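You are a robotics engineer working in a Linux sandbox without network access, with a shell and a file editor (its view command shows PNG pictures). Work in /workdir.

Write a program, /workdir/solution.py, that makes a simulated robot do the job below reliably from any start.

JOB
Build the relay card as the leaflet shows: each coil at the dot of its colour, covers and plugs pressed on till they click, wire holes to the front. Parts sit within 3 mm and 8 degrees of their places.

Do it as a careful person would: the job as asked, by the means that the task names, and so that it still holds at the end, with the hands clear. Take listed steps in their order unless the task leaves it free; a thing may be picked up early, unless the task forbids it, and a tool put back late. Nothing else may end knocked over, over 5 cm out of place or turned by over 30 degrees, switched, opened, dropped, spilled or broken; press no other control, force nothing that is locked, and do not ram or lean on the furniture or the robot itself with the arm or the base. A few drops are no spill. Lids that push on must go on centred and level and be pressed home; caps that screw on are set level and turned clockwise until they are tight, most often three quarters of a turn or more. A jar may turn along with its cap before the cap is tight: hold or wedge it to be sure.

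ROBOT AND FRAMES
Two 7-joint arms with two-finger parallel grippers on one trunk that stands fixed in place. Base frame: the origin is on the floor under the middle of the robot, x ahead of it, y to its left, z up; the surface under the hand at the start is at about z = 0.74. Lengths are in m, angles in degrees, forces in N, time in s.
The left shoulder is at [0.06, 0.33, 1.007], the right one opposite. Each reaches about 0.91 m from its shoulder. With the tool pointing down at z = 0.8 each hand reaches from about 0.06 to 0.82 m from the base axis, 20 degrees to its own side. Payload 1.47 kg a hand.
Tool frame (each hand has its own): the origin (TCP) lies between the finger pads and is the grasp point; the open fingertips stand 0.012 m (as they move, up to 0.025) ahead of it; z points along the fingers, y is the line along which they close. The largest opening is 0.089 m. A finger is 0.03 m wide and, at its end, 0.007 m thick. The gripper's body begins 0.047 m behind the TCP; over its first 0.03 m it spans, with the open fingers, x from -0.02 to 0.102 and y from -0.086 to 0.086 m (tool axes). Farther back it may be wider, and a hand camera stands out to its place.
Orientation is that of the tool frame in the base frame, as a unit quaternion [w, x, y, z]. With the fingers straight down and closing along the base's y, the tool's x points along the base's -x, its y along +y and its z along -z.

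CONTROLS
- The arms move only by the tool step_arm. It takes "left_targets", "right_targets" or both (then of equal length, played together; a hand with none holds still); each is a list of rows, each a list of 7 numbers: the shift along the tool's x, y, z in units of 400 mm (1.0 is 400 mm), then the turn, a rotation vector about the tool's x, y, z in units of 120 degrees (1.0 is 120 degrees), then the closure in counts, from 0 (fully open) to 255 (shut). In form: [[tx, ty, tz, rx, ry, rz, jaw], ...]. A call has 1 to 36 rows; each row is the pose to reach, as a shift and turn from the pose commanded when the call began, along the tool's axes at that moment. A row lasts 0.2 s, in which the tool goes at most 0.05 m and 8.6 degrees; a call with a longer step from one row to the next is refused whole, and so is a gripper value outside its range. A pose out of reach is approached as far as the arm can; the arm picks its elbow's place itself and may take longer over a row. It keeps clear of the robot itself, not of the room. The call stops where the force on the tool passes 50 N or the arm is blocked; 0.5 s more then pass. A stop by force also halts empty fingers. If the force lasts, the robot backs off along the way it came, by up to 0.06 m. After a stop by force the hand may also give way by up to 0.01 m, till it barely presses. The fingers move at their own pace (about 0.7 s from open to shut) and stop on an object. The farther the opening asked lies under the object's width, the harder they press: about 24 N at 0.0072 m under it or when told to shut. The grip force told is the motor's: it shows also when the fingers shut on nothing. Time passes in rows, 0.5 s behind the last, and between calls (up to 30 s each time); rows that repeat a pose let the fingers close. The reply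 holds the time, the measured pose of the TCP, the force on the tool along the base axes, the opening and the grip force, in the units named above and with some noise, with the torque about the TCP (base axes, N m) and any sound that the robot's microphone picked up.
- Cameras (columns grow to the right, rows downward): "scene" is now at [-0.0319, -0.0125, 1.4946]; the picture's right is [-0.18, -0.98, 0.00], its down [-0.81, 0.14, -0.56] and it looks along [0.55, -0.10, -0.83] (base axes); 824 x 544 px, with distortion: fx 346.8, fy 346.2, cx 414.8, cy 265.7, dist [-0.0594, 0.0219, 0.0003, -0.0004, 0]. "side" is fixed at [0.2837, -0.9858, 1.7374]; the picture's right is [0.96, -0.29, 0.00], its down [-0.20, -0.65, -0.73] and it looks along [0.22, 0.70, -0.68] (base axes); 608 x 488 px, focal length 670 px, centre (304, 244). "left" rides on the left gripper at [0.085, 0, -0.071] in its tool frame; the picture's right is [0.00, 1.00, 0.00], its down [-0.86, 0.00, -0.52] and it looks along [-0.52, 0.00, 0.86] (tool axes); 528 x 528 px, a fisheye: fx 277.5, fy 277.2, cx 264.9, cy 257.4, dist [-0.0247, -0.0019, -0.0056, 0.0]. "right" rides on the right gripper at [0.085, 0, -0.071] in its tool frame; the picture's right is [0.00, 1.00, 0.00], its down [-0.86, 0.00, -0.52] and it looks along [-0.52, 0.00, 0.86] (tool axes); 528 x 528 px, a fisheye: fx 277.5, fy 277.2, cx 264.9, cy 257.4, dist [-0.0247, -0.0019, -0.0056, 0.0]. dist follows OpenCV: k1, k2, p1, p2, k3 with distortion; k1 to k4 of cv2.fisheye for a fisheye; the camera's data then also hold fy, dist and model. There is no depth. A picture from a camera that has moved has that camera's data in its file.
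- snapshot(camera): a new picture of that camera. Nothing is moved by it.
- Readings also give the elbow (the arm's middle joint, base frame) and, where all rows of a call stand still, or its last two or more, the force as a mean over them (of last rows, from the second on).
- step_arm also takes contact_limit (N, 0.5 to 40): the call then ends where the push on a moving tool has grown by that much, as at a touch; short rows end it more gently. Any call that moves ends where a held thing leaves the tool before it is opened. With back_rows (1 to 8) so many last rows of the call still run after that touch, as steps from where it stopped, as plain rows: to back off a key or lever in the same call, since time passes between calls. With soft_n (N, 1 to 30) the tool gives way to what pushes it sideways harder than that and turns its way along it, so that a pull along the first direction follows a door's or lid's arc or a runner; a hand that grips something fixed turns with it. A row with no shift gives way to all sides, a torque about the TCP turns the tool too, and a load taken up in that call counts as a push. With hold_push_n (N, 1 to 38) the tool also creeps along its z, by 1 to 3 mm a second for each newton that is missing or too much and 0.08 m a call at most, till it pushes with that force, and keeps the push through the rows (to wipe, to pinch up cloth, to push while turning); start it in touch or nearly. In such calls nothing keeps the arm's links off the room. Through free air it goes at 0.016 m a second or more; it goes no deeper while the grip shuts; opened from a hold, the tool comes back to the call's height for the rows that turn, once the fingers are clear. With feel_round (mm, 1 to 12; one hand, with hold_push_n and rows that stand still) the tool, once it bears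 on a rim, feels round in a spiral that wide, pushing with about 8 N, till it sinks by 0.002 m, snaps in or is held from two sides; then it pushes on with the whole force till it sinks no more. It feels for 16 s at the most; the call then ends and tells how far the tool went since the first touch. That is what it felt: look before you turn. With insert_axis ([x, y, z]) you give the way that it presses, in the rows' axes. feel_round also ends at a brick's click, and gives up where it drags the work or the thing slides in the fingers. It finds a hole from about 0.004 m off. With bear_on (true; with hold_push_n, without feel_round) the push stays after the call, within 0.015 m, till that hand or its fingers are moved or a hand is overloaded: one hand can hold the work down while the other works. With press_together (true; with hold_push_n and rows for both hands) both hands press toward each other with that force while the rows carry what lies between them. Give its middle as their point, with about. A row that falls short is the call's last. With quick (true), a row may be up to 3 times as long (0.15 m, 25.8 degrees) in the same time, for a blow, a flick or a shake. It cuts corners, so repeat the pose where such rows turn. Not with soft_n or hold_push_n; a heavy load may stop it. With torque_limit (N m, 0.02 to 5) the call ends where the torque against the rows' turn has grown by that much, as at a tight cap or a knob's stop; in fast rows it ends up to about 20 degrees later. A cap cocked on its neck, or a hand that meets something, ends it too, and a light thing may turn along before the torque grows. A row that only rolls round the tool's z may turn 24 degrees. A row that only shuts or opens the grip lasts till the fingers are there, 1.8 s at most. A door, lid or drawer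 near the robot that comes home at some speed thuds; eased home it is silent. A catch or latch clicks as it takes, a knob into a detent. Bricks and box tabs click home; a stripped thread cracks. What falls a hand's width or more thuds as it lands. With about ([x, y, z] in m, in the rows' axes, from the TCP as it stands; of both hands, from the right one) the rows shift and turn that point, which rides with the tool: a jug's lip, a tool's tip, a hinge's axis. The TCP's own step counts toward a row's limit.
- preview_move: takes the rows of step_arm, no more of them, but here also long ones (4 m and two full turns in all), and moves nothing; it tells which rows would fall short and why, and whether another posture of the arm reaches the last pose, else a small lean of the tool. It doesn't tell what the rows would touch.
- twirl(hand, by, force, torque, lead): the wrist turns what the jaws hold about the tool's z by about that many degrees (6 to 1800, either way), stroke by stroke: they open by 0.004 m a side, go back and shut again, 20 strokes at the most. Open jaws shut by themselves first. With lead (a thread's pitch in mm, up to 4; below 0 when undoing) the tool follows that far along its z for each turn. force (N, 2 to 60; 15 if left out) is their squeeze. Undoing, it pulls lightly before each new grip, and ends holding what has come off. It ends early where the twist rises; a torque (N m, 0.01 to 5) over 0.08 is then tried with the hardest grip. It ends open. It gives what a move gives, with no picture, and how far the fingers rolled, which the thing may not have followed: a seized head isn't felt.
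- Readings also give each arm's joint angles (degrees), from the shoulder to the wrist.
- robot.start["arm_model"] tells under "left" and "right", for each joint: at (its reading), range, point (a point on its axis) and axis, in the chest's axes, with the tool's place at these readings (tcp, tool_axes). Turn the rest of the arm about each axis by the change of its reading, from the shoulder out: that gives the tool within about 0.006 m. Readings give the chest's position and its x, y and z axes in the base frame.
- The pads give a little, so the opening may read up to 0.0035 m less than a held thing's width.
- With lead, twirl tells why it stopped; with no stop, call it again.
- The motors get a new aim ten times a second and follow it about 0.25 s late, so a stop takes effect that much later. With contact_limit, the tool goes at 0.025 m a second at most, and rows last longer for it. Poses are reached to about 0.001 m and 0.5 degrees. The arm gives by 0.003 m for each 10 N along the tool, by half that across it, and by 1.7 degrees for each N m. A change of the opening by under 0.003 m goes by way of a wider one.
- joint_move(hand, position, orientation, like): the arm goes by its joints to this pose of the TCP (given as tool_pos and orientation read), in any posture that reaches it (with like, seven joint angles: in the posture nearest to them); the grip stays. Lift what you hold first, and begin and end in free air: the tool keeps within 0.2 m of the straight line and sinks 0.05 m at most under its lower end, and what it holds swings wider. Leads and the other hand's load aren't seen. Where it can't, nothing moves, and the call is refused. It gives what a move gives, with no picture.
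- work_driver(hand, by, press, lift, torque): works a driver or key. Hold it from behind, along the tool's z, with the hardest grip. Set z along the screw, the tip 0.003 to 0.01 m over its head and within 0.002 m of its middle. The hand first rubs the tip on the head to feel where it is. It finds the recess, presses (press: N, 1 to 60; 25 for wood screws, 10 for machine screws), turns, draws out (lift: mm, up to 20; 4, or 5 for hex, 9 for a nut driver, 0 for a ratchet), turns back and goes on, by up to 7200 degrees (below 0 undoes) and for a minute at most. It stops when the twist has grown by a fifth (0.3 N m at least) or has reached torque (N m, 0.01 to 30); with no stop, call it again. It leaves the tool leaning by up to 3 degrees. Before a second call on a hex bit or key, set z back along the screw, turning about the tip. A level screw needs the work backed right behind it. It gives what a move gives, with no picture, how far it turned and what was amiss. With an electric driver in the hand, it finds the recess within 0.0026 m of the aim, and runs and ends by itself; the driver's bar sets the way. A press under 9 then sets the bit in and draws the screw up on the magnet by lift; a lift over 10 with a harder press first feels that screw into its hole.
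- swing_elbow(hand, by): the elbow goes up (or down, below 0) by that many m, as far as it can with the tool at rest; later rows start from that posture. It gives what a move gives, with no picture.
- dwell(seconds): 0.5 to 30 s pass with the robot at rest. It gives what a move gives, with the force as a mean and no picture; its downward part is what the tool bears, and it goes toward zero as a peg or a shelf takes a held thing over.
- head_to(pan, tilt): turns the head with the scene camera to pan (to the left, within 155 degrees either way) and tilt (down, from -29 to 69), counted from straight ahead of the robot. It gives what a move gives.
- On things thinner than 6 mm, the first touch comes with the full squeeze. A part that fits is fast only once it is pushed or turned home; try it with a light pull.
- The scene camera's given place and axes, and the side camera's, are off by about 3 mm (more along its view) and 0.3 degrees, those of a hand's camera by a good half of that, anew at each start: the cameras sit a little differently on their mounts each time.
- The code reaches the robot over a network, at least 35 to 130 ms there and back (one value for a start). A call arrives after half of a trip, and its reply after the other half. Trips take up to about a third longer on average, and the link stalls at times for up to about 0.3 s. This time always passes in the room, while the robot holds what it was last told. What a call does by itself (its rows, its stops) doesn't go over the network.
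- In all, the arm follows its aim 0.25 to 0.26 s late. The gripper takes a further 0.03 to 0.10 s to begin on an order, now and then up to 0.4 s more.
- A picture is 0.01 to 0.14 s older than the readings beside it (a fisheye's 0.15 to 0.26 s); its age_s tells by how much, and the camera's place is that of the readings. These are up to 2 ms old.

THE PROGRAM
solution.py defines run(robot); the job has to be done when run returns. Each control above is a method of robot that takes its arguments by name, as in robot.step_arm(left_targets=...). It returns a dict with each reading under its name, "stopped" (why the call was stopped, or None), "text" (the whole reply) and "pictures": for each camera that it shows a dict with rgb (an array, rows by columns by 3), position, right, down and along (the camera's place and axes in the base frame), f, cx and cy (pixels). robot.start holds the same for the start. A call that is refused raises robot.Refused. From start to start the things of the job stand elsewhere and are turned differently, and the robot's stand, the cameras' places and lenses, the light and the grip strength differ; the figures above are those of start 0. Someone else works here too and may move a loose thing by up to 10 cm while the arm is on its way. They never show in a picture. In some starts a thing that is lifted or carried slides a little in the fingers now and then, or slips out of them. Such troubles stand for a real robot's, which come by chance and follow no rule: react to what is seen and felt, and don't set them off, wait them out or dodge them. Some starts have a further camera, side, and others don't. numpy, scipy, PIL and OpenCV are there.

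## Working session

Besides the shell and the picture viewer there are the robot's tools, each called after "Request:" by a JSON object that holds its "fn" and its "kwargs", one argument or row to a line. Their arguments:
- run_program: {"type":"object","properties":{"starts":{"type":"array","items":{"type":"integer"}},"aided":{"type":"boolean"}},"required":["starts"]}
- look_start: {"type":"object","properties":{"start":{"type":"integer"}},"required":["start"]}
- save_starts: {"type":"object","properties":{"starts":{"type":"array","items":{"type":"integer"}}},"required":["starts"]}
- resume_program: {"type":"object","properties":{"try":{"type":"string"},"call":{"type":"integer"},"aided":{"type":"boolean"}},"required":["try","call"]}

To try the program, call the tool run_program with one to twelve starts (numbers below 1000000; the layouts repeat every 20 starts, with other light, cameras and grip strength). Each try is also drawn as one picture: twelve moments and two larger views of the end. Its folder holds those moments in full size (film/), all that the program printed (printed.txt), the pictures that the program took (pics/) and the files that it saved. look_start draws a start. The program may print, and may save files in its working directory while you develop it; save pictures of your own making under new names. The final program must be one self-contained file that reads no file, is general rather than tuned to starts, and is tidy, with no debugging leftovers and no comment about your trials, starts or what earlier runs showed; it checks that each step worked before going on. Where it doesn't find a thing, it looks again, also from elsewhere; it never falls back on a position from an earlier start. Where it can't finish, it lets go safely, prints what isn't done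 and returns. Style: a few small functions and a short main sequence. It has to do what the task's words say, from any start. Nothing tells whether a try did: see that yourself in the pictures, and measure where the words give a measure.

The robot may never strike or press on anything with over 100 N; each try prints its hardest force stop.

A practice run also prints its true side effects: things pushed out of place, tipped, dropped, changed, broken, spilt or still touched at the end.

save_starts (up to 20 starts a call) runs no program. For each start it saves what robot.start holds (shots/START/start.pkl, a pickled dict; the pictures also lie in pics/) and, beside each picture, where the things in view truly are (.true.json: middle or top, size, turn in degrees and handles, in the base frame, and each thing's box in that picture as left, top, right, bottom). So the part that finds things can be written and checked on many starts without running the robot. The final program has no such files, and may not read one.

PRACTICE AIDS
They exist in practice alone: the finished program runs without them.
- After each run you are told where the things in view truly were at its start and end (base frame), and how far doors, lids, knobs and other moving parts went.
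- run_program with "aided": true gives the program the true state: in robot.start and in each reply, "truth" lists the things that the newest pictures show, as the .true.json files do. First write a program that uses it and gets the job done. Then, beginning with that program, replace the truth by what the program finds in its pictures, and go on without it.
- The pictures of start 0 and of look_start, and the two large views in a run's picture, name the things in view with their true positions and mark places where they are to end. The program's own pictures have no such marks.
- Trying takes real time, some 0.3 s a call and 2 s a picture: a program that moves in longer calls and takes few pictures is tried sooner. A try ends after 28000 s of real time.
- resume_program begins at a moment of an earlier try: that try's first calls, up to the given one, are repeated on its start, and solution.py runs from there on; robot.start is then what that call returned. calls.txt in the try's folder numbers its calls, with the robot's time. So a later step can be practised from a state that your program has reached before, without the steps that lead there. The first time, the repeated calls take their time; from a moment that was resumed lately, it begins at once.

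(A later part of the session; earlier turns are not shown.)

```bash
cd /workdir && ls && cat build.sh && wc -l src/*.py && cat src/a_geometry.py
```

```text
__pycache__
build.sh
cal3.pkl
cal4.pkl
col.py
col2.py
ed.py
exlib.py
iktest.py
lg.sh
lib.py
lst.py
lst.txt
meas.py
meas2.py
meas3.py
o1.txt
o2.txt
pics
runs
shots
sm.sh
solution.py
src
src_v1
start0
stress.py
t1.py
t_arm.py
t_cal.py
t_col.py
t_held.py
t_held2.py
t_jm.py
t_maps.py
t_parts.py
t_plan.py
t_plug.py
t_plug2.py
t_reach.py
t_reach2.py
t_spots.py
t_spots2.py
t_there.py
t_there2.py
t_upd.py
truth.py
v
vw.py
#!/bin/bash
cd /workdir; if [ "$1" = final ]; then cat src/[a-y]_*.py > solution.py; else cat src/*.py > solution.py; fi; python -m py_compile solution.py && wc -l solution.py
  219 src/a_geometry.py
  344 src/b_vision.py
  134 src/c_arm.py
  165 src/d_bench.py
  108 src/e_grasp.py
  126 src/f_job.py
   84 src/z_debug.py
 1180 total
"""Builds the relay card: coils, armatures, covers, then plugs.

Each part is found by fitting its shape to hand camera pictures, gripped where the fingers
have room, measured again in the fingers, set in by feel and checked in a new picture.
Lengths are in mm, angles in degrees, poses are 4 x 4 matrices in the base frame.
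"""
import functools
import itertools
from collections import namedtuple

import cv2
import numpy as np
from numpy.linalg import inv, norm
from scipy.optimize import least_squares
from scipy.spatial.transform import Rotation


# ---------------------------------------------------------------- poses and shapes

def pose(shift=(0, 0, 0), turn=(0, 0, 0)):
    """Pose, or stack of poses, from a shift and a rotation vector."""
    shift, turn = np.broadcast_arrays(np.asarray(shift, float), np.asarray(turn, float))
    T = np.tile(np.eye(4), shift.shape[:-1] + (1, 1))
    T[..., :3, :3] = Rotation.from_rotvec(np.radians(turn)).as_matrix()
    T[..., :3, 3] = shift
    return T


def turn_of(T):
    return Rotation.from_matrix(T[..., :3, :3]).as_rotvec(degrees=True)


def apply(T, points):
    return np.asarray(points) @ T[:3, :3].T + T[:3, 3]


def raised(T, height):
    return pose((0, 0, height)) @ T


def lean_of(T):
    """The angle between a pose's z and the upward vertical."""
    return np.degrees(np.arccos(np.clip(T[..., 2, 2], -1, 1)))


def unit(v):
    return v / (norm(v, axis=-1, keepdims=True) + 1e-9)


def lattice(*axes):
    return np.stack(np.meshgrid(*axes, indexing="ij"), -1).astype(float)


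def rectangle(length, width, x=0, y=0):
    return np.array([(-1, -1), (1, -1), (1, 1), (-1, 1)]) * (length / 2, width / 2) + (x, y)


def circle(radius, x=0, y=0, corners=24):
    angle = np.arange(corners) * 2 * np.pi / corners
    return np.c_[x + radius * np.cos(angle), y + radius * np.sin(angle)]


def at_height(outline, z):
    return np.c_[outline, np.full(len(outline), z)]


def loop(corners):
    return list(zip(corners, np.roll(corners, -1, 0)))


class Prism:
    """An upright convex solid, with the name of its colour if that is telling."""

    def __init__(self, outline, bottom, top, colour=None):
        self.outline, self.colour = outline, colour
        self.foot, self.head = at_height(outline, bottom), at_height(outline, top)
        self.low, self.high = self.foot.min(0), self.head.max(0)
        sides = unit(np.cross(np.roll(self.foot, -1, 0) - self.foot, (0, 0, 1)))
        self.normals = np.vstack([sides, (0, 0, 1), (0, 0, -1)])
        self.offsets = np.r_[(sides * self.foot).sum(1), top, -bottom]

    def lines(self):
        uprights = list(zip(self.foot, self.head)) if len(self.foot) == 4 else []
        return loop(self.foot) + loop(self.head) + uprights

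    def patches(self, step):
        """Rows of point, normal and area that tile the surface."""
        def cuts(a, b):
            count = max(1, round(norm(b - a) / step))
            return np.linspace(a, b, 2 * count + 1)[1::2], norm(b - a) / count
        (xs, dx), (ys, dy), (zs, dz) = map(cuts, self.low, self.high)
        rows = [(*p[:2], z, *n, dz * cuts(a, b)[1]) for (a, b), n in zip(loop(self.foot), self.normals)
                for p in cuts(a, b)[0] for z in zs]
        for x, y in itertools.product(xs, ys):
            if (self.normals[:-2] @ (x, y, 0) < self.offsets[:-2]).all():
                rows += [(x, y, self.high[2], 0, 0, 1, dx * dy), (x, y, self.low[2], 0, 0, -1, dx * dy)]
        return np.array(rows)

    def hides(self, points, eye):
        slope = (eye - points) @ self.normals.T
        crossing = (self.offsets - 0.1 - points @ self.normals.T) / np.where(slope == 0, 1e-9, slope)
        return np.where(slope < 0, crossing, 0).max(1) < np.where(slope >= 0, crossing, 1).min(1)


def boxes(T, prisms):
    """The boxes round some prisms at a pose: for each, the map into its frame and its half size."""
    return np.float32([np.c_[inv(T @ pose((p.low + p.high) / 2))[:3], (p.high - p.low) / 2] for p in prisms])


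def gaps(solids, points):
    """How far the nearest of the points is from each box; under 0 if it is inside."""
    local = solids[..., :3] @ np.float32(points).reshape(-1, 3).T + solids[..., 3:4]
    return (abs(local) - solids[..., 4:]).max(1).min(1)


SIGHTS = unit(np.array([v for v in lattice(*[range(-4, 5)] * 3).reshape(-1, 3) if abs(v).max() == 4]))
COLOURS = ("orange", "purple", "white", "green", "clear")


class Shape:
    """Sample points on the edges and coloured faces of some prisms and of marks on them."""

    def __init__(self, prisms, marks=(), step=2.0, contrast=1.0):
        self.prisms, self.contrast = prisms, contrast
        lines = [(*line, 0) for p in prisms for line in p.lines()]
        lines += [(*line, 1) for mark in marks for line in loop(mark)]
        rows = []
        for a, b, is_mark in lines:
            count = max(1, round(norm(b - a) / step))
            rows += [(*p, *(b - a) / count, is_mark) for p in np.linspace(a, b, 2 * count + 1)[1::2]]
        rows = np.array(rows, np.float32)
        self.edges, self.runs, self.is_mark = rows[:, :3], rows[:, 3:6], rows[:, 6] > 0
        rows = np.array([(*row, COLOURS.index(p.colour)) for p in prisms if p.colour
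                         for row in p.patches(1.5 * step)], np.float32).reshape(-1, 8)
        self.areas, self.colours = rows[:, 3:6] * rows[:, 6:7], rows[:, 7].astype(int)
        self.points = np.vstack([self.edges, rows[:, :3]])
        self.middle = (prisms[0].low + prisms[0].high) / 2
        self.seen_from = np.array([self.visible(self.points, self.middle + 160 * s) for s in SIGHTS])
        lengths, areas = self.weights(SIGHTS)
        self.length, self.area = lengths.sum(1).mean(), areas.sum(1).mean() + 1e-9

    def visible(self, points, eye):
        return ~np.any([p.hides(points, eye) for p in self.prisms], 0)

    def weights(self, sights):
        """Edge length and face area that each sample shows from these directions."""
        seen, count = self.seen_from[(sights @ SIGHTS.T).argmax(1)], len(self.edges)
        lengths = np.sqrt(abs((self.runs ** 2).sum(1) - (sights @ self.runs.T) ** 2))
        return seen[:, :count] * lengths, seen[:, count:] * np.maximum(sights @ self.areas.T, 0)


# ---------------------------------------------------------------- the kit
# The card's frame has its origin in the middle of the board's top and x toward the back.
# A part's frame has its origin under it, and the card's axes once the part is in its seat.

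class Kind(Shape):
    """A sort of part: its shape, the box that is gripped and its seat at a relay."""

    def __init__(self, name, prisms, marks, grip, depth, seat, entry, two_way=False, clicks=False,
                 set_down=((0, 0, 0),), **look):
        super().__init__(prisms, marks, **look)
        self.name, self.seat, self.two_way, self.clicks = name, seat, two_way, clicks
        self.grip = np.array(grip, float)  # size of the gripped box, which lies round the middle
        self.depth = depth                 # how far the fingertips should pass the middle
        self.entry = entry                 # height over its seat at which it can first touch
        self.set_down = set_down           # leans from which it comes to stand when it is let go


def coil(colour):
    flange = np.clip(circle(14.1), (-12, -13), (12, 13))
    winding, foot = ("orange", None) if colour == "white" else (None, colour)
    prisms = [Prism(circle(9.7), 1.4, 17.6, winding), Prism(flange, 17.6, 19, colour), Prism(flange, 0, 1.4, foot)]
    marks = [at_height(rectangle(7.6, 7.6), 19), at_height(rectangle(9.3, 25.6), 19),
             at_height(rectangle(7.6, 7.6), 0)]
    return Kind(colour + " coil", prisms, marks, (24, 26, 19), 1, (14, 0, 8), 20, two_way=True, contrast=0.9 if winding else 1.05)


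COILS = {colour: coil(colour) for colour in ("white", "purple")}
ARMATURE = Kind("armature", [Prism(rectangle(12.2, 13.8), 2.7, 12.8, "orange"),
                             Prism(rectangle(31, 21.6, 5.8), 0, 2.7)],
                [at_height(rectangle(3.8, 9.3, 15.5), z) for z in (0, 2.7)],
                (12, 14, 10), 3.5, (14.3, 0, 28.5), 8,
                set_down=[(0, 0, 0), *at_height(circle(25, corners=4), 0)], contrast=1.2)
COVER = Kind("cover", [Prism(rectangle(45.2, 34.5), 0, 41.6, "clear")], [],
             (46, 35, 42), 0, (19, 0, 4), 37, two_way=True, clicks=True, step=4.0, contrast=0.65)
PLUG = Kind("plug", [Prism(rectangle(14.8, 17.7), 8.2, 24, "green"),
                     Prism(rectangle(7, 14, 1.5), 0, 8.2, "green")],
            [np.roll(at_height(rectangle(3.7, 5, y, 13.8), -7.4), 1, 1) for y in (-5.3, 0, 5.3)]
            + [at_height(circle(1.7, 1, y, 6), 24) for y in (-5.3, 0, 5.3)],
            (15, 18, 16), 5, (-39.5, 0, 1), 8, clicks=True, set_down=[(0, -1.5, 0)], step=1.7, contrast=0.68)
KINDS = (*COILS.values(), ARMATURE, COVER, PLUG)

RELAYS, DOT_X, MAT_Z, TABLE_Z = (90, 30, -30, -90), -15.5, -3, -12
CARD_HEIGHT = 740 - TABLE_Z
CARD = Shape([Prism(rectangle(110, 260), MAT_Z, 0)]
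             + [Prism(rectangle(length, width, x, y), bottom, top) for y in RELAYS
                for length, width, x, bottom, top in [(49, 37.6, 19, 0, 4), (41, 30, 19, 4, 8),
                                                      (7, 7, 14, 8, 28), (2, 20, 29.7, 8, 28),
                                                      (2, 8, 29.7, 28, 36), (13.2, 20, -38, 0, 8)]]
             + [Prism(rectangle(8, 196, x), MAT_Z, 6) for x in (-59, 59)]
             + [Prism(rectangle(60, 8, 0, y), MAT_Z, 6) for y in (-134, 134)],
             [at_height(circle(8.2, DOT_X, y), 0) for y in RELAYS]
             + [at_height(circle(3.15, x, y, 16), 0) for x in (-49, 49) for y in (-124, 124)], step=10.0)
GROUND = [Prism(rectangle(110, 260), -99, 0), Prism(rectangle(280, 600, -40), -99, MAT_Z),
          Prism(rectangle(3000, 3000), -200, TABLE_Z)]
TRAY = (GROUND
        + [Prism(rectangle(28, 14, -110, y), MAT_Z, 5) for y in (85, 140, 195, 250)]
        + [Prism(rectangle(14, 21, -128.5, y), MAT_Z, 4.5) for y in (-60, -110, -160, -210)]
        + [Prism(rectangle(6.5, 6.5, x, y), MAT_Z, 5) for x in (0, 55) for y in (200, 255)])


class Part:
    """A kind at a pose, with how well the pictures agree."""

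    def __init__(self, kind, T, score=1.0):
        self.kind, self.pose, self.score, self.middle = kind, T, score, apply(T, kind.middle)
```

```bash
cd /workdir && cat src/b_vision.py
```

```text
# ---------------------------------------------------------------- pictures

def tip_reach(opening):
    """How far the fingertips stand ahead of the TCP."""
    return np.sqrt(55 ** 2 - (opening / 2 - 9) ** 2) - 30.2


def hand_boxes(opening):
    """Opposite corners, in the tool frame, of the pads, their backs, the knuckles, body and camera."""
    y, z = opening / 2, tip_reach(opening)
    finger = [((-15, y, z - 38), (15, y + 7, z)), ((-9, y, z - 40), (9, y + 13, z - 6.5)),
              ((-14, y, z - 56), (14, y + 26, z - 39)), ((-9, y, z - 80), (9, min(y + 49, 86), z - 52))]
    fingers = [np.array(box) * (1, side, 1) for box in finger for side in (1, -1)]
    return fingers + [np.array(box) for box in [((-32, -53, -70), (32, 53, -45)),
                                                ((-60, -53, -200), (45, 53, -70)),
                                                ((45, -19, -110), (105, 19, -59))]]


def ramp(value, low, high):
    return np.clip((value - low) / (high - low), 0, 1)


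class View:
    """A picture with its camera model and its maps of colours and edges.

    The correction is a shift and turn of the camera and changes of its f, cx and cy.
    """

    def __init__(self, picture, card=None, correction=np.zeros(9), tool=None, opening=None):
        self.picture = picture
        self.mount = pose(np.multiply(picture["position"], 1000),
                          turn_of(np.array([picture[k] for k in ("right", "down", "along")]).T))
        self.correct(correction)
        rgb = picture["rgb"].astype(np.float32)
        self.valid = np.ones(rgb.shape[:2], np.float32)
        if tool is not None:
            self.mask_hand(tool, opening)
        rgb = cv2.GaussianBlur(rgb / self.grey(rgb, card), (0, 0), 0.55)
        self.map_colours(rgb)
        self.map_edges(rgb)

    def correct(self, correction):
        self.pose, self.lens = self.mount @ pose(correction[:3], correction[3:6]), correction[6:]
        return self

    def pixels(self, local):
        """Pixels of points given in the camera's frame."""
        p, k = self.picture, [float(v) for v in self.picture["dist"]]
        df, du, dv = map(float, self.lens)
        x, y, z = np.moveaxis(local, -1, 0)
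        radius = np.hypot(x, y) + 1e-6
        angle = np.arctan2(radius, z)
        if p["model"] != "fisheye":
            angle, k = np.tan(np.minimum(angle, 1.1)), (k[0], k[1], k[4], 0)
        square = angle * angle
        scale = angle * (1 + square * (k[0] + square * (k[1] + square * (k[2] + square * k[3])))) / radius
        return np.stack([p["cx"] + du + (p["f"] + df) * scale * x, p["cy"] + dv + (p["fy"] + df) * scale * y], -1)

    def project(self, points):
        return self.pixels(apply(inv(self.pose), points))

    def sample(self, image, points):
        """Values of an image at a grid of points of the base frame."""
        return cv2.remap(image, self.project(points).astype(np.float32), None, cv2.INTER_LINEAR)

    def mask_hand(self, tool, opening):
        lit = cv2.medianBlur(self.picture["rgb"].max(2), 9) > 6
        self.valid *= cv2.fillConvexPoly(np.zeros_like(self.valid), cv2.convexHull(cv2.findNonZero(lit * np.uint8(1))), 1)
        for low, high in hand_boxes(opening)[:7]:
            corners = lattice(*np.linspace(low, high, 3).T).reshape(-1, 3)
            outline = cv2.convexHull(self.project(apply(tool, corners)).round().astype(np.int32))
            cv2.fillConvexPoly(self.valid, outline, 0)
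        self.valid = cv2.erode(self.valid, np.ones((5, 5)), borderValue=0)

    def grey(self, rgb, card):
        """The colour of the grey mat, or else of the picture's greyest parts."""
        if card is not None:
            mat = apply(card, lattice(range(-170, 100, 10), range(-290, 300, 10), [MAT_Z])[:, :, 0])
            seen = self.sample(self.valid, mat) > 0.99
            seen[10:25, 15:44] = False
            if seen.sum() > 30:
                return np.median(self.sample(rgb, mat)[seen], 0)
        spread = np.ptp(rgb, axis=2) / (rgb.max(2) + 1)
        return np.median(rgb[(spread < 0.3) & (rgb.max(2) > 60) & (rgb.max(2) < 250)], 0)

    def map_colours(self, rgb):
        r, g, b = np.moveaxis(np.log(cv2.GaussianBlur(rgb, (0, 0), 0.6) + 0.06), -1, 0)
        red, blue, warm, vivid = r - g, b - g, r - b, np.exp(g) - np.exp(np.maximum(r, b))
        around = cv2.morphologyEx(np.maximum(g, 0), cv2.MORPH_OPEN, np.ones((71, 71)))
        self.colours = dict(
            orange=ramp(warm, 0.35, 0.6) * ramp(red, -0.05, 0.05),
            purple=ramp(np.minimum(red, blue), 0.07, 0.2),
            white=ramp(g - around, 0.05, 0.15) * ramp(np.hypot(red, blue), 0.3, 0.2),
            green=ramp(-np.maximum(red, blue), 0.13, 0.24) * (0.68 + 0.32 * ramp(vivid, 0.24, 0.36)),
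            clear=ramp(abs(warm), 0.025, 0.055) * ramp(abs(warm + 0.17), 0.47, 0.39)
            * ramp(abs(blue + 0.1), 0.14, 0.09) * ramp(abs(g + 0.3), 0.7, 0.55))
        self.votes = (np.array([self.colours[name] for name in COLOURS]) - 0.5) * self.valid

    def map_edges(self, rgb):
        mixed = rgb @ np.float32([(0.33, 0.5, 1.2), (0.34, -1, 0), (0.33, 0.5, -1.2)])
        self.slopes = [cv2.Scharr(mixed, -1, *order) / 32 for order in ((1, 0), (0, 1))]
        du, dv = self.slopes
        angle = np.arctan2(2 * (du * dv).sum(2), (du * du - dv * dv).sum(2)) / 2
        strength = 1000 * np.sqrt((du * du + dv * dv).sum(2))
        edges = cv2.Canny(np.int16(strength * np.cos(angle)), np.int16(strength * np.sin(angle)), 14, 24,
                          L2gradient=True) > 0
        self.distances = np.array([cv2.distanceTransform(
            np.uint8(~(edges & (abs(np.sin(angle - i * np.pi / 8)) > 0.92))), cv2.DIST_L2, 3) for i in range(8)])

    def match_edges(self, shape, T, reach):
        """Indices of the shape's edge samples, the pixels of the edges found near them, their normals."""
        index = np.flatnonzero(shape.visible(shape.edges, apply(inv(T), self.pose[:3, 3])))
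        at = self.project(apply(T, shape.edges[index]))
        normals = unit(self.project(apply(T, (shape.edges + 0.1 * shape.runs)[index])) - at)[:, ::-1] * (1, -1)
        steps = np.arange(-reach - 0.5, reach + 0.6, 0.5)
        line = np.float32(at[:, None] + steps[:, None] * normals[:, None])
        strength = norm(sum(cv2.remap(slope, line, None, cv2.INTER_CUBIC) * normals[:, None, i:i + 1]
                            for i, slope in enumerate(self.slopes)), axis=2)
        before, here, after = strength[:, :-2], strength[:, 1:-1], strength[:, 2:]
        peaks = (here > before) & (here >= after) & (here > 0.013)
        best = (peaks * np.sqrt(here) * np.exp(-(steps[1:-1] / reach) ** 2)).argmax(1)
        before, here, after, found = (a[np.arange(len(best)), best] for a in (before, here, after, peaks))
        offset = steps[best + 1] + 0.25 * (after - before) / np.maximum(2 * here - before - after, 1e-9)
        found &= cv2.remap(self.valid, line, None, cv2.INTER_NEAREST).min(1) > 0
        return index[found], (at + offset[:, None] * normals)[found], normals[found]

    def misses(self, shape, T, match):
        index, pixels, normals = match
        return ((self.project(apply(T, shape.edges[index])) - pixels) * normals).sum(1)

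    def evidence(self, shape, poses, slack):
        """For each pose: the edge length in view, that found within slack mm, and the vote on its colours."""
        local = np.float32(inv(self.pose) @ np.reshape(poses, (-1, 4, 4)))
        turn, shift = local[:, :3, :3].transpose(0, 2, 1), local[:, None, :3, 3]
        middle = np.float32(shape.middle) @ turn + shift[:, 0]
        lengths, areas = shape.weights(-unit(np.einsum("kij,kj->ki", turn, middle)))
        u, v = np.moveaxis(np.clip(self.pixels(shape.points @ turn + shift) + 0.5, 0,
                                   np.subtract(self.valid.shape[::-1], 1)).astype(np.int32), -1, 0)
        stretch = self.pixels(middle[0] + np.eye(3, dtype=np.float32)) - self.pixels(middle[0])
        runs, count = shape.runs @ (turn @ stretch), len(shape.edges)
        way = np.rint(np.arctan2(runs[..., 1], runs[..., 0]) * (8 / np.pi)).astype(np.int32) % 8
        off = self.distances[way, v[:, :count], u[:, :count]] / max(slack * norm(stretch) / 1.4, 1.3)
        lengths = lengths * self.valid[v[:, :count], u[:, :count]]
        votes = areas * self.votes[shape.colours, v[:, count:], u[:, count:]]
        return lengths.sum(1), (lengths * np.exp(-off ** 2 / 2)).sum(1), votes.sum(1)


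# ---------------------------------------------------------------- fitting shapes to pictures

FOUND, SURE = 0.65, 0.8  # agreements at which a part is likely, and certain


def agreement(shape, poses, views, slack=0.6):
    """How well edges and colours fit: about 1 for a part in plain sight, under 0 for none."""
    shown, found, votes = np.mean([view.evidence(shape, poses, slack) for view in views], 0)
    return ((found - 0.4 * shown) / shape.length + votes / shape.area) / shape.contrast


def shows(views, kind, T):
    """Whether the views show a part at this pose more clearly than anywhere just beside it."""
    shifts = np.vstack([(0, 0, 0)] + [at_height(circle(radius, corners=12), 0) for radius in (4.5, 7, 11)])
    scores = agreement(kind, pose(shifts) @ T, views, 1)
    return scores[0] > max(scores[1:].max(), 0.05)


def nudged(shape, poses, steps, axes):
    """The poses shifted, and turned about the shape's middle, by steps along the given axes."""
    steps = np.asarray(steps)
    change = pose(steps[..., :3] @ axes.T, steps[..., 3:] @ axes.T)
    middle = poses[..., :3, :3] @ shape.middle + poses[..., :3, 3]
    change[..., :3, 3] += middle - np.einsum("...ij,...j->...i", change[..., :3, :3], middle)
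    return change @ poses


def climb(shape, seeds, views, spread, axes=np.eye(3)):
    """Improves the most promising seeds by ever smaller random steps; returns the best few."""
    random, slack = np.random.default_rng(0), max(spread[:3])
    scores = agreement(shape, seeds, views, slack)
    for keep, scale in [(20, 1), (14, 0.8), (10, 0.6), (7, 0.45), (5, 0.3), (3, 0.2)]:
        seeds = seeds[np.argsort(-scores)[:keep]]
        brood = min(150, 280 // len(seeds))
        steps = random.normal(size=(len(seeds), brood, 6)) * (random.random((len(seeds), brood, 6)) < 0.6)
        steps[:, 0] = 0
        tries = nudged(shape, np.repeat(seeds, brood, 0), steps.reshape(-1, 6) * spread * scale, axes)
        scores = agreement(shape, tries, views, slack * scale * 0.8).reshape(-1, brood)
        seeds, scores = tries[np.arange(len(seeds)) * brood + scores.argmax(1)], scores.max(1)
    return seeds[np.argsort(-scores)]


def refine(shape, start, views, freedom=(5, 5, 5, 20, 20, 20), axes=np.eye(3)):
    """Pulls the shape's edges onto those of the pictures, each way as far as its freedom allows."""
    step = np.zeros(6)
    for reach in (3, 2.5, 2, 1.5, 1.5):
        poses = nudged(shape, start, step + 0.01 * np.eye(7, 6, -1), axes)
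        matches = [view.match_edges(shape, poses[0], reach) for view in views]
        misses = np.array([np.concatenate([v.misses(shape, T, m) for v, m in zip(views, matches)]) for T in poses])
        slopes, prior, change = (misses[1:] - misses[0]) / 0.01, 1 / np.square(freedom), np.zeros(6)
        for _ in range(3):
            weighted = slopes / (1 + ((misses[0] + change @ slopes) * 3 / reach) ** 2)
            change = -np.linalg.solve(weighted @ slopes.T + np.diag(prior), weighted @ misses[0] + prior * step)
        step += change
    return nudged(shape, start, step, axes)


def aligned(shape, T, direction):
    """The pose turned so that its nearest axis lies along the direction, and the angle that took."""
    along = direction @ T[:3, :3]
    axis = abs(along).argmax()
    angle = np.degrees(np.arccos(min(abs(along[axis]), 1)))
    turn = unit(np.cross(T[:3, axis] * np.sign(along[axis]), direction)) * angle
    return nudged(shape, T, (0, 0, 0, *turn), np.eye(3)), angle


def settle(kind, T, views):
    """The part refined from a rough pose; one that is nearly level is taken to be level."""
    T = refine(kind, T, views)
    level, lean = aligned(kind, T, np.array([0, 0, 1]))
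    if lean < 6:
        T = refine(kind, level, views, (5, 5, 5, 0.001, 0.001, 20))
    return Part(kind, T, agreement(kind, T, views)[0] + 0.03 * (lean < 6) + 0.03 * (T[2, 2] > 0.7))


FACES_DOWN = pose(turn=[(0, 0, 0), (90, 0, 0), (-90, 0, 0), (0, 90, 0), (0, -90, 0), (180, 0, 0)])
YAWS = pose(turn=[(0, 0, yaw) for yaw in range(0, 360, 15)])
LEANS = pose(turn=np.vstack([(0, 0, 0), at_height(circle(24, corners=6), 0)]))


def fit_part(kind, spot, views, card, thorough):
    """The best fit of a part near a spot: standing level or, if thorough, also leaning or turned over."""
    def search(place, attitudes, lean):
        seeds = (place @ attitudes @ pose(-kind.middle)).reshape(-1, 4, 4)
        return climb(kind, seeds, views, [kind.grip.max() / 12 + 1] * 3 + [lean, lean, 8])[:2]

    def best_of(poses, count):
        fits = [settle(kind, T, views) for T in poses[np.argsort(-agreement(kind, poses, views))[:count]]]
        for fit in fits:
            fit.score += 0.04 * min(gaps(boxes(card, GROUND), apply(fit.pose, kind.edges)).min() + 2, 0)
        return max(fits, key=lambda fit: fit.score)

    place = pose(spot + [(0, 0, 3), (0, 0, -5)]).reshape(2, 1, 1, 4, 4)
    fit = best_of(search(place, YAWS, 0), 2)
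    if thorough and fit.score > -0.1:
        fit = best_of(np.vstack([[fit.pose], search(place, LEANS[:, None] @ YAWS, 8),
                                 search(place, YAWS[:, None] @ FACES_DOWN[1:], 10)]), 3)
    if thorough and fit.score > 0.4:
        middle = fit.pose @ pose(kind.middle)
        fit = best_of(np.vstack([[fit.pose]] + [search(middle, face @ YAWS[::6], 4) for face in FACES_DOWN]), 5)
    return fit


def find_spots(kind, views, card, area):
    """Places in an area of the card's frame where the views agree on a part's colours."""
    grid = apply(card, lattice(np.arange(*area[0], 2), np.arange(*area[1], 2),
                               kind.middle[2] + np.arange(TABLE_Z, 30, 4.5)))
    width = int(kind.grip.min() / 4) * 2 + 1

    def shares(images, width):
        return np.array([cv2.blur(view.sample(image, grid.reshape(len(grid), -1, 3)).reshape(grid.shape[:3]),
                                  (width, width)) for view, image in zip(views, images)])
    colours = np.array([[ramp(view.colours[p.colour], 0.68, 1) for p in kind.prisms if p.colour] for view in views])
    seen = shares([view.valid for view in views], width) > 0.9
    main, every = (seen * shares(images, width) for images in (colours[:, 0], colours.max(1)))
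    twice_seen = np.sort(main, 0)[-2]
    votes = cv2.blur(every.sum(0) / np.maximum(seen.sum(0), 2) * np.minimum(15 * twice_seen, 1) + main.mean(0) / 4,
                     (width, width))
    for _ in range(12):
        peak = np.unravel_index(votes.argmax(), votes.shape)
        if votes[peak] < 0.36:
            return
        yield grid[peak]
        votes[norm((grid - grid[peak])[..., :2], axis=-1) < 0.75 * kind.grip.max() + 3] = 0


def best_views(views, spot):
    """The three nearest views that show a spot."""
    around = lattice((-8, 0, 8), (-8, 0, 8), [0])[:, :, 0] + spot
    return sorted(views, key=lambda v: norm(v.pose[:3, 3] - spot) - 500 * v.sample(v.valid, around).mean())[:3]


def find_parts(views, card, spots, known):
    """The parts at some pairs of kind and spot, other than those known. Plainly standing ones come first."""
    parts = list(known)

    def apart(kind, spot):
        return all(norm((spot - p.middle) * (1, 1, 0.8)) > 0.45 * (kind.grip.min() + p.kind.grip.min()) for p in parts)

    for thorough, least in ((False, 0.92), (True, FOUND)):
        fits = [fit_part(kind, spot, best_views(views, spot), card, thorough) for kind, spot in spots if apart(kind, spot)]
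        for fit in sorted(fits, key=lambda part: -part.score):
            if fit.score > least and apart(fit.kind, fit.middle):
                parts.append(fit)
    return parts[len(known):]


def find_card(view, height):
    """The card's rough pose in a picture of the whole table, or None."""
    grid = lattice(range(150, 900, 2), range(-600, 600, 2), [height])[:, :, 0]
    green = np.uint8(view.sample(view.colours["green"] * view.valid, grid) > 0.5)
    outlines = cv2.findContours(cv2.morphologyEx(green, cv2.MORPH_CLOSE, np.ones((7, 7))),
                                cv2.RETR_EXTERNAL, cv2.CHAIN_APPROX_SIMPLE)[0]
    for outline in outlines:
        (v, u), sides, angle = cv2.minAreaRect(outline)
        if 110 < max(sides) < 145 and 38 < min(sides) < 70:
            yaw = -angle + (0 if sides[0] > sides[1] else 90)
            seeds = pose(grid[round(u), round(v)], [(0, 0, yaw), (0, 0, yaw + 180)])
            return climb(CARD, seeds, [view], (4, 4, 0, 0, 0, 1))[0]
    return None


def find_leaflet(view, card):
    """Slabs that lean back from wherever something big and white rises behind the mat."""
    grid = lattice(range(106, 400, 2), range(-500, 500, 2), [TABLE_Z])[:, :, 0]
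    white = np.uint8(view.sample(view.colours["white"], apply(card, grid)) > 0.5)
    white = cv2.morphologyEx(cv2.morphologyEx(white, cv2.MORPH_CLOSE, np.ones((5, 5))), cv2.MORPH_OPEN, np.ones((9, 23)))
    slabs = []
    for column in range(0, white.shape[1], 20):
        rows = np.flatnonzero(white[:, column:column + 20].any(1))
        if len(rows):
            foot = card @ pose(grid[rows[0], column + 10], (0, 18, 0))
            slabs.append(boxes(foot, [Prism(rectangle(100, 44, 35), 0, 300)]))
    return slabs


def calibrate(views, card):
    """The camera's correction and the card's pose, from the card's dots and pads in several views."""
    matches = []
    for view in views:
        T = refine(CARD, climb(CARD, card[None], [view], (4, 4, 1.5, 0, 0, 1))[0], [view], (5, 5, 5, 1, 1, 3))
        match = view.match_edges(CARD, T, 2)
        matches.append([column[CARD.is_mark[match[0]]] for column in match])

    def moved(x):
        return card @ pose(x[9:12], (0, 0, x[12]))

    def misses(x):
        prior = x[:9] / (2, 2, 3, 0.25, 0.25, 0.25, 1, 1, 1)
        return np.concatenate([v.correct(x[:9]).misses(CARD, moved(x), m) for v, m in zip(views, matches)]
                              + [np.repeat(0.1 * prior, 25)])
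    fit = least_squares(misses, least_squares(misses, np.zeros(13), loss="soft_l1").x, loss="cauchy", f_scale=0.3)
    good = len(fit.fun) > 500 and np.percentile(abs(fit.fun), 75) < 0.6
    return (fit.x[:9], moved(fit.x)) if good else None
```

```bash
cd /workdir && cat src/c_arm.py src/d_bench.py
```

```text
# ---------------------------------------------------------------- arms

DOWN, CAMERA, WIDEST = pose(turn=(0, 180, 0)), np.array([85, 0, -71]), 89
TOUCH, BY_FEEL = 4, {"contact_limit", "hold_push_n"}


class Setback(Exception):
    """A step didn't go as it should."""


@functools.lru_cache
def hand_points(opening):
    """Points all over the hand, closer together on the fingers."""
    grids = [lattice(*map(np.linspace, low, high, np.int32(abs(high - low) / (4 if high[2] > 0 else 14) + 2)))
             for low, high in hand_boxes(opening)]
    return np.vstack([grid.reshape(-1, 3) for grid in grids])


def viewpoint(camera, yaw, tilt=0):
    """The tool's pose that puts its camera at a place, looking ahead along the yaw."""
    return pose(camera, (0, 0, yaw)) @ pose(turn=(0, -tilt, 0)) @ DOWN @ pose(-CAMERA)


class Arm:
    """One arm: its newest readings, its joints' geometry and its moves."""

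    def __init__(self, robot, name):
        self.robot, self.name, self.side = robot, name, 1 if name == "left" else -1
        model = {key: np.array(value) for key, value in robot.start["arm_model"][name].items()}
        self.zero, self.axes = model["at"], model["axis"]
        self.low, self.high = model["range"].T + [(8, 8, 120, 43, 8, 8, 4), (-8, -8, -120, -2, -8, -8, -4)]
        self.pivots, tcp = (1000 * (model[key] + robot.start["chest position"]) for key in ("point", "tcp"))
        self.home = pose(tcp, turn_of(model["tool_axes"].T))
        self.correction, self.asked_opening = np.zeros(9), WIDEST
        self.note(robot.start)
        self.aim = self.tool

    def note(self, reply):
        def read(key):
            return np.array(reply[f"{self.name}_{key}"])
        turn = Rotation.from_quat(np.roll(read("orientation"), -1)).as_rotvec(degrees=True)
        self.tool, self.joints = pose(1000 * read("tool_pos"), turn), read("joint angles")
        self.opening, self.force = 1000 * read("gripper_width"), read("contact_force")
        return reply

    def forward(self, joints):
        """The tool's pose at these joint angles, and how it changes with each of them."""
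        links = pose(self.pivots, self.axes * (joints - self.zero)[:, None]) @ pose(-self.pivots)
        chain = list(itertools.accumulate(links, np.matmul))
        tool = chain[-1] @ self.home
        axes = np.array([T[:3, :3] @ axis for T, axis in zip(chain, self.axes)])
        levers = tool[:3, 3] - list(map(apply, chain, self.pivots))
        return tool, np.c_[np.radians(np.cross(axes, levers)), axes].T

    def solve(self, target, joints):
        """Joint angles near the given ones that reach a pose well within their limits, or None."""
        for _ in range(30):
            tool, slopes = self.forward(joints)
            miss = np.r_[target[:3, 3] - tool[:3, 3], turn_of(target @ inv(tool))]
            if norm(miss) < 0.3:
                joints = np.r_[joints[:6], (joints[6] + 180) % 360 - 180]
                return joints if ((self.low < joints) & (joints < self.high)).all() else None
            step = slopes.T @ np.linalg.solve(slopes @ slopes.T + 0.01 * np.eye(6), miss)
            joints = joints + step * min(1, 15 / abs(step).max())
        return None

    def posture(self, target):
        """Joint angles that reach a pose with the elbow up, or None."""
        x, y, _ = target[:3, 3] - self.pivots[0]
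        bearing = np.degrees(np.arctan2(y, x))
        yaw = np.degrees(np.arctan2(-target[1, 0] - target[0, 1], target[1, 1] - target[0, 0]))
        return self.solve(target, np.array([-self.side * bearing, 10, 0, 125, 0, 45, self.side * (yaw - bearing) - 180]))

    def command(self, control, target, **arguments):
        """Runs a control toward a pose and keeps track of the pose that is then commanded."""
        reply = self.note(control(**arguments))
        self.aim = self.tool if reply["stopped"] or "hold_push_n" in arguments else target
        if reply["stopped"] and ("left the tool" in reply["stopped"] or not arguments.keys() & BY_FEEL):
            raise Setback(reply["stopped"])
        if norm((self.tool - self.aim)[:3, 3]) > 8:
            self.aim = self.tool
            raise Setback(f"the {self.name} arm fell short")
        return reply

    def move(self, target, opening=None, rest=0, **options):
        """Goes straight to a pose, slowly if by feel, and rests there for some rows."""
        self.asked_opening = self.asked_opening if opening is None else opening
        change = inv(self.aim) @ target
        shift, turn = change[:3, 3], turn_of(change)
        count = min(int(max(norm(shift) / (3.5 if options else 22), norm(turn) / 5)) + 1, 30)
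        shares = np.r_[np.sin(np.linspace(0, np.pi / 2, count + 1)[1:]) ** 2, np.ones(rest)]
        jaw = round(255 * (1 - self.asked_opening / WIDEST))
        rows = [np.r_[share * shift / 400, share * turn / 120, jaw].tolist() for share in shares]
        return self.command(self.robot.step_arm, target, **{self.name + "_targets": rows}, **options)

    def sink(self, height):
        """Goes straight down to a height, or till something is touched."""
        return self.move(raised(self.aim, height - self.aim[2, 3]), contact_limit=TOUCH)

    def swing(self, way, postures):
        """Rises to the first pose of a way and goes on by the joints; tells whether the robot took that way."""
        if way[0][2, 3] > self.aim[2, 3] + 1:
            self.move(way[0])
        for T, joints in zip(way[1:], postures[1:]):
            turn = np.roll(Rotation.from_matrix(T[:3, :3]).as_quat(), 1)
            try:
                self.command(self.robot.joint_move, T, hand=self.name, position=(T[:3, 3] / 1000).tolist(),
                             orientation=turn.tolist(), like=joints.tolist())
            except self.robot.Refused:
                return False
        return True

    def travel(self, target, solids, opening=None, load=np.zeros((0, 3))):
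        """Goes up, across and down to a pose, as low as the solids allow; if need be, with the arm drawn in."""
        points = np.vstack([hand_points(round(max(self.opening, opening or 0))), load])
        heights = np.array([0, 12, 25, 40, 55, 70, 90, 120, 160, 220]) + min(self.aim[2, 3], target[2, 3])
        drawn_in = pose((330, 200 * self.side, 900), (0, 0, 160 * self.side)) @ DOWN
        for height, stops in itertools.product(heights, ([target], [drawn_in, target])):
            way = [raised(T, max(0, height - T[2, 3])) for T in (self.aim, *stops)]
            postures = [self.solve(way[0], self.joints) if height > self.aim[2, 3] else self.joints,
                        *map(self.posture, way[1:])]
            if any(joints is None for joints in postures):
                continue
            passed = np.linspace(postures[:-1], postures[1:], 20).reshape(-1, 7)
            if all(gaps(solids, apply(self.forward(joints)[0], points)).min() > 3 for joints in passed):
                if self.swing(way, postures):
                    return self.move(target, opening, rest=2)
        raise Setback("there is no free way")

    def look(self, card):
        picture = self.robot.snapshot(camera=self.name)["pictures"][self.name]
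        return View(picture, card, self.correction, self.tool, self.opening)


# ---------------------------------------------------------------- the bench

class Bench:
    """What is known of the table: the card, the tall things round it and the parts."""

    def __init__(self, robot):
        self.robot, self.arms = robot, [Arm(robot, "left"), Arm(robot, "right")]
        self.arm, self.card, self.setbacks = None, None, 0
        self.seats, self.seated, self.loose = [], [], []
        self.tall = boxes(np.eye(4), [Prism(rectangle(150, 150, 60, y), 0, 1100) for y in (330, -330)])

    def empty_seats(self):
        return [seat for seat in self.seats if seat not in self.seated]

    def place(self, part):
        return apply(inv(self.card), part.middle)

    def solids(self, without=None):
        return np.vstack([self.tall, boxes(self.card, CARD.prisms + TRAY)]
                         + [boxes(p.pose, p.kind.prisms) for p in self.loose + self.seated if p is not without])

    def travel(self, target, opening=None, **load):
        """Takes the working arm to a pose, over everything that lies on the table."""
        low_things = boxes(np.eye(4), [Prism(rectangle(3000, 3000), 0, CARD_HEIGHT + 48)])
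        self.arm.travel(target, np.vstack([self.tall, low_things]), opening, **load)

    def park(self):
        if self.arm:
            self.travel(pose((350, self.arm.side * 480, 1000), (0, 0, self.arm.side * 90)) @ DOWN, 0)
        self.arm = None

    def use(self, arm):
        """Makes an arm the working one, once the other is out of its way."""
        if arm is not self.arm:
            self.park()
            self.arm = arm

    def can_reach(self, arm, tool):
        """Whether an arm takes a pose with ease, its hand and wrist clear of tall things and the other shoulder."""
        wrist = apply(tool, (0, 0, -270))
        if (norm((wrist - arm.pivots[0] * (1, -1, 1))[:2]) < 280
                or gaps(self.tall, wrist)[2:].min(initial=999) < norm((wrist - tool[:3, 3])[:2]) / 2
                or gaps(self.tall, apply(tool, hand_points(40))).min() < 5):
            return False
        joints = arm.posture(tool)
        return joints is not None and abs(joints[6]) < 165

    def look_from(self, tools):
        views = []
        for tool in tools:
            if self.can_reach(self.arm, tool):
                self.travel(tool, 0)
                views.append(self.arm.look(self.card))
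        return views

    def find_card(self):
        """Finds the card and the leaflet with the head's camera."""
        for arm in self.arms:
            self.use(arm)
        self.park()
        for pan, tilt in ((0, 55), (20, 50), (-20, 50), (0, 65)):
            self.robot.head_to(pan=pan, tilt=tilt)
            picture = self.robot.snapshot(camera="scene")["pictures"]["scene"]
            self.card = find_card(View(picture), CARD_HEIGHT)
            if self.card is not None:
                self.tall = np.vstack([self.tall] + find_leaflet(View(picture, self.card), self.card))
                return
        raise Setback("the card isn't in sight")

    def measure_card(self, arm):
        """Measures the card, and the errors of a hand's camera, from all sides; returns those views."""
        self.use(arm)
        middle, views = apply(self.card, (-5, 35 * arm.side, 0)), []
        for turn in (0, 25, -20):
            views += self.look_from(
                viewpoint(apply(pose(middle, (0, 0, yaw * arm.side + turn)), camera), yaw * arm.side + turn, tilt)
                for yaw, camera, tilt in [(20, (-50, 0, 165), 0), (90, (-135, 0, 135), 25),
                                          (180, (-45, 0, 165), 0), (260, (-135, 0, 135), 25)])
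            result = len(views) > 2 and calibrate(views, self.card)
            if result:
                arm.correction, self.card = result
                return [view.correct(arm.correction) for view in views]
        raise Setback("the card can't be measured")

    def lacks(self, kind):
        """Whether the card needs more of a kind than have been clearly seen."""
        return sum(p.kind is kind for p in self.seats) > sum(p.kind is kind and p.score > SURE
                                                             for p in self.loose + self.seated)

    def update(self, views, area):
        """Replaces the loose parts in an area of the card's frame by those that the views show."""
        def inside(part):
            return all(low + 10 < value < high - 10 for value, (low, high) in zip(self.place(part), area))
        spots = [(kind, spot) for kind in KINDS for spot in find_spots(kind, views, self.card, area)]
        spots += [(part.kind, part.middle) for part in filter(inside, self.loose)]
        found = find_parts(views, self.card, spots, self.seated)
        self.loose = found + [part for part in self.loose
                              if not inside(part) and all(norm(part.middle - new.middle) > 12 for new in found)]
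        self.loose = [part for part in self.loose if part.score > SURE or self.lacks(part.kind)]

    def survey(self, arm, shift=0):
        """Looks over an arm's half of the table."""
        self.use(arm)
        places = [(20, -70), (-150, -70), (-150, 70), (20, 70), (20, 210), (-150, 210)]
        views = self.look_from(viewpoint(apply(self.card, (x + shift / 2, (y + shift) * arm.side, 195)), 90 * arm.side)
                               for x, y in places)
        self.update(views, [(-270, 210), sorted((-20 * arm.side, 440 * arm.side))])

    def look_at(self, spot, attempt):
        """Two close views of a spot; each attempt looks from another side."""
        yaws = np.roll([90, 180, 45, 135, 0, 270, 225, 315], -attempt) * self.arm.side
        for height, tilt, yaw in itertools.product((152, 185), (0, 25), yaws):
            above = pose((*spot[:2], self.card[2, 3] + height), (0, 0, yaw))
            tools = [viewpoint(apply(above, (-80, aside, 0)), yaw, tilt) for aside in (55, -55)]
            if all(self.can_reach(self.arm, tool) for tool in tools):
                return self.look_from(sorted(tools, key=lambda tool: norm((tool - self.arm.tool)[:3, 3])))
        raise Setback("a place is out of the camera's reach")

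    def measure(self, part):
        """A loose part as close views show it now, and those views."""
        x, y, _ = self.place(part)
        for attempt in range(2):
            views = self.look_at(part.middle, self.setbacks + attempt)
            self.update(views, [(x - 55, x + 55), (y - 55, y + 55)])
            for seen in sorted(self.loose, key=lambda other: norm(other.middle - part.middle)):
                if seen.kind is part.kind and norm(seen.middle - part.middle) < 30:
                    self.loose.remove(seen)
                    self.loose.append(max(seen, fit_part(seen.kind, seen.middle, views, self.card, True),
                                          key=lambda fit: fit.score))
                    return self.loose[-1], views
        raise Setback(f"the {part.kind.name} is no longer where it was")

    def inspect(self):
        """Checks the uppermost parts that no click holds; one not seen in its seat counts as missing."""
        views = [self.arm.look(self.card)]
        uppermost = {round(self.place(part)[1]): part for part in self.seated}
        for part in (part for part in uppermost.values() if not part.kind.clicks):
            for attempt in range(3):
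                if attempt:
                    views = self.look_at(part.middle, attempt - 1)
                seen = settle(part.kind, part.pose, views)
                if (seen.score > 0.5 and shows(views, part.kind, seen.pose) and norm(seen.middle - part.middle) < 2.5
                        and norm(turn_of(seen.pose @ inv(part.pose))) < 6):
                    break
            else:
                self.seated.remove(part)

    def take_stock(self):
        """After a setback: checks the card and searches the table for whatever is missing."""
        self.inspect()
        for arm in sorted(self.arms, key=lambda arm: arm is not self.arm):
            if any(map(self.lacks, KINDS)):
                self.survey(arm, (-30, 0, 40)[self.setbacks % 3])


def seats_of(card, views):
    """All parts at their places on the card, in the leaflet's order; a coil has the colour of its dot."""
    def coil_at(y):
        dot = apply(card, lattice(DOT_X + np.arange(-4, 5), y + np.arange(-4, 5), [0])[:, :, 0])
        purple = max(view.sample(view.colours["purple"] * view.valid, dot).mean() for view in views)
        return COILS["purple" if purple > 0.5 else "white"]
    order = [(coil_at(y), y) for y in RELAYS] + list(itertools.product((ARMATURE, COVER, PLUG), RELAYS))
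    return [Part(kind, card @ pose(np.add(kind.seat, (0, y, 0)))) for kind, y in order]
```

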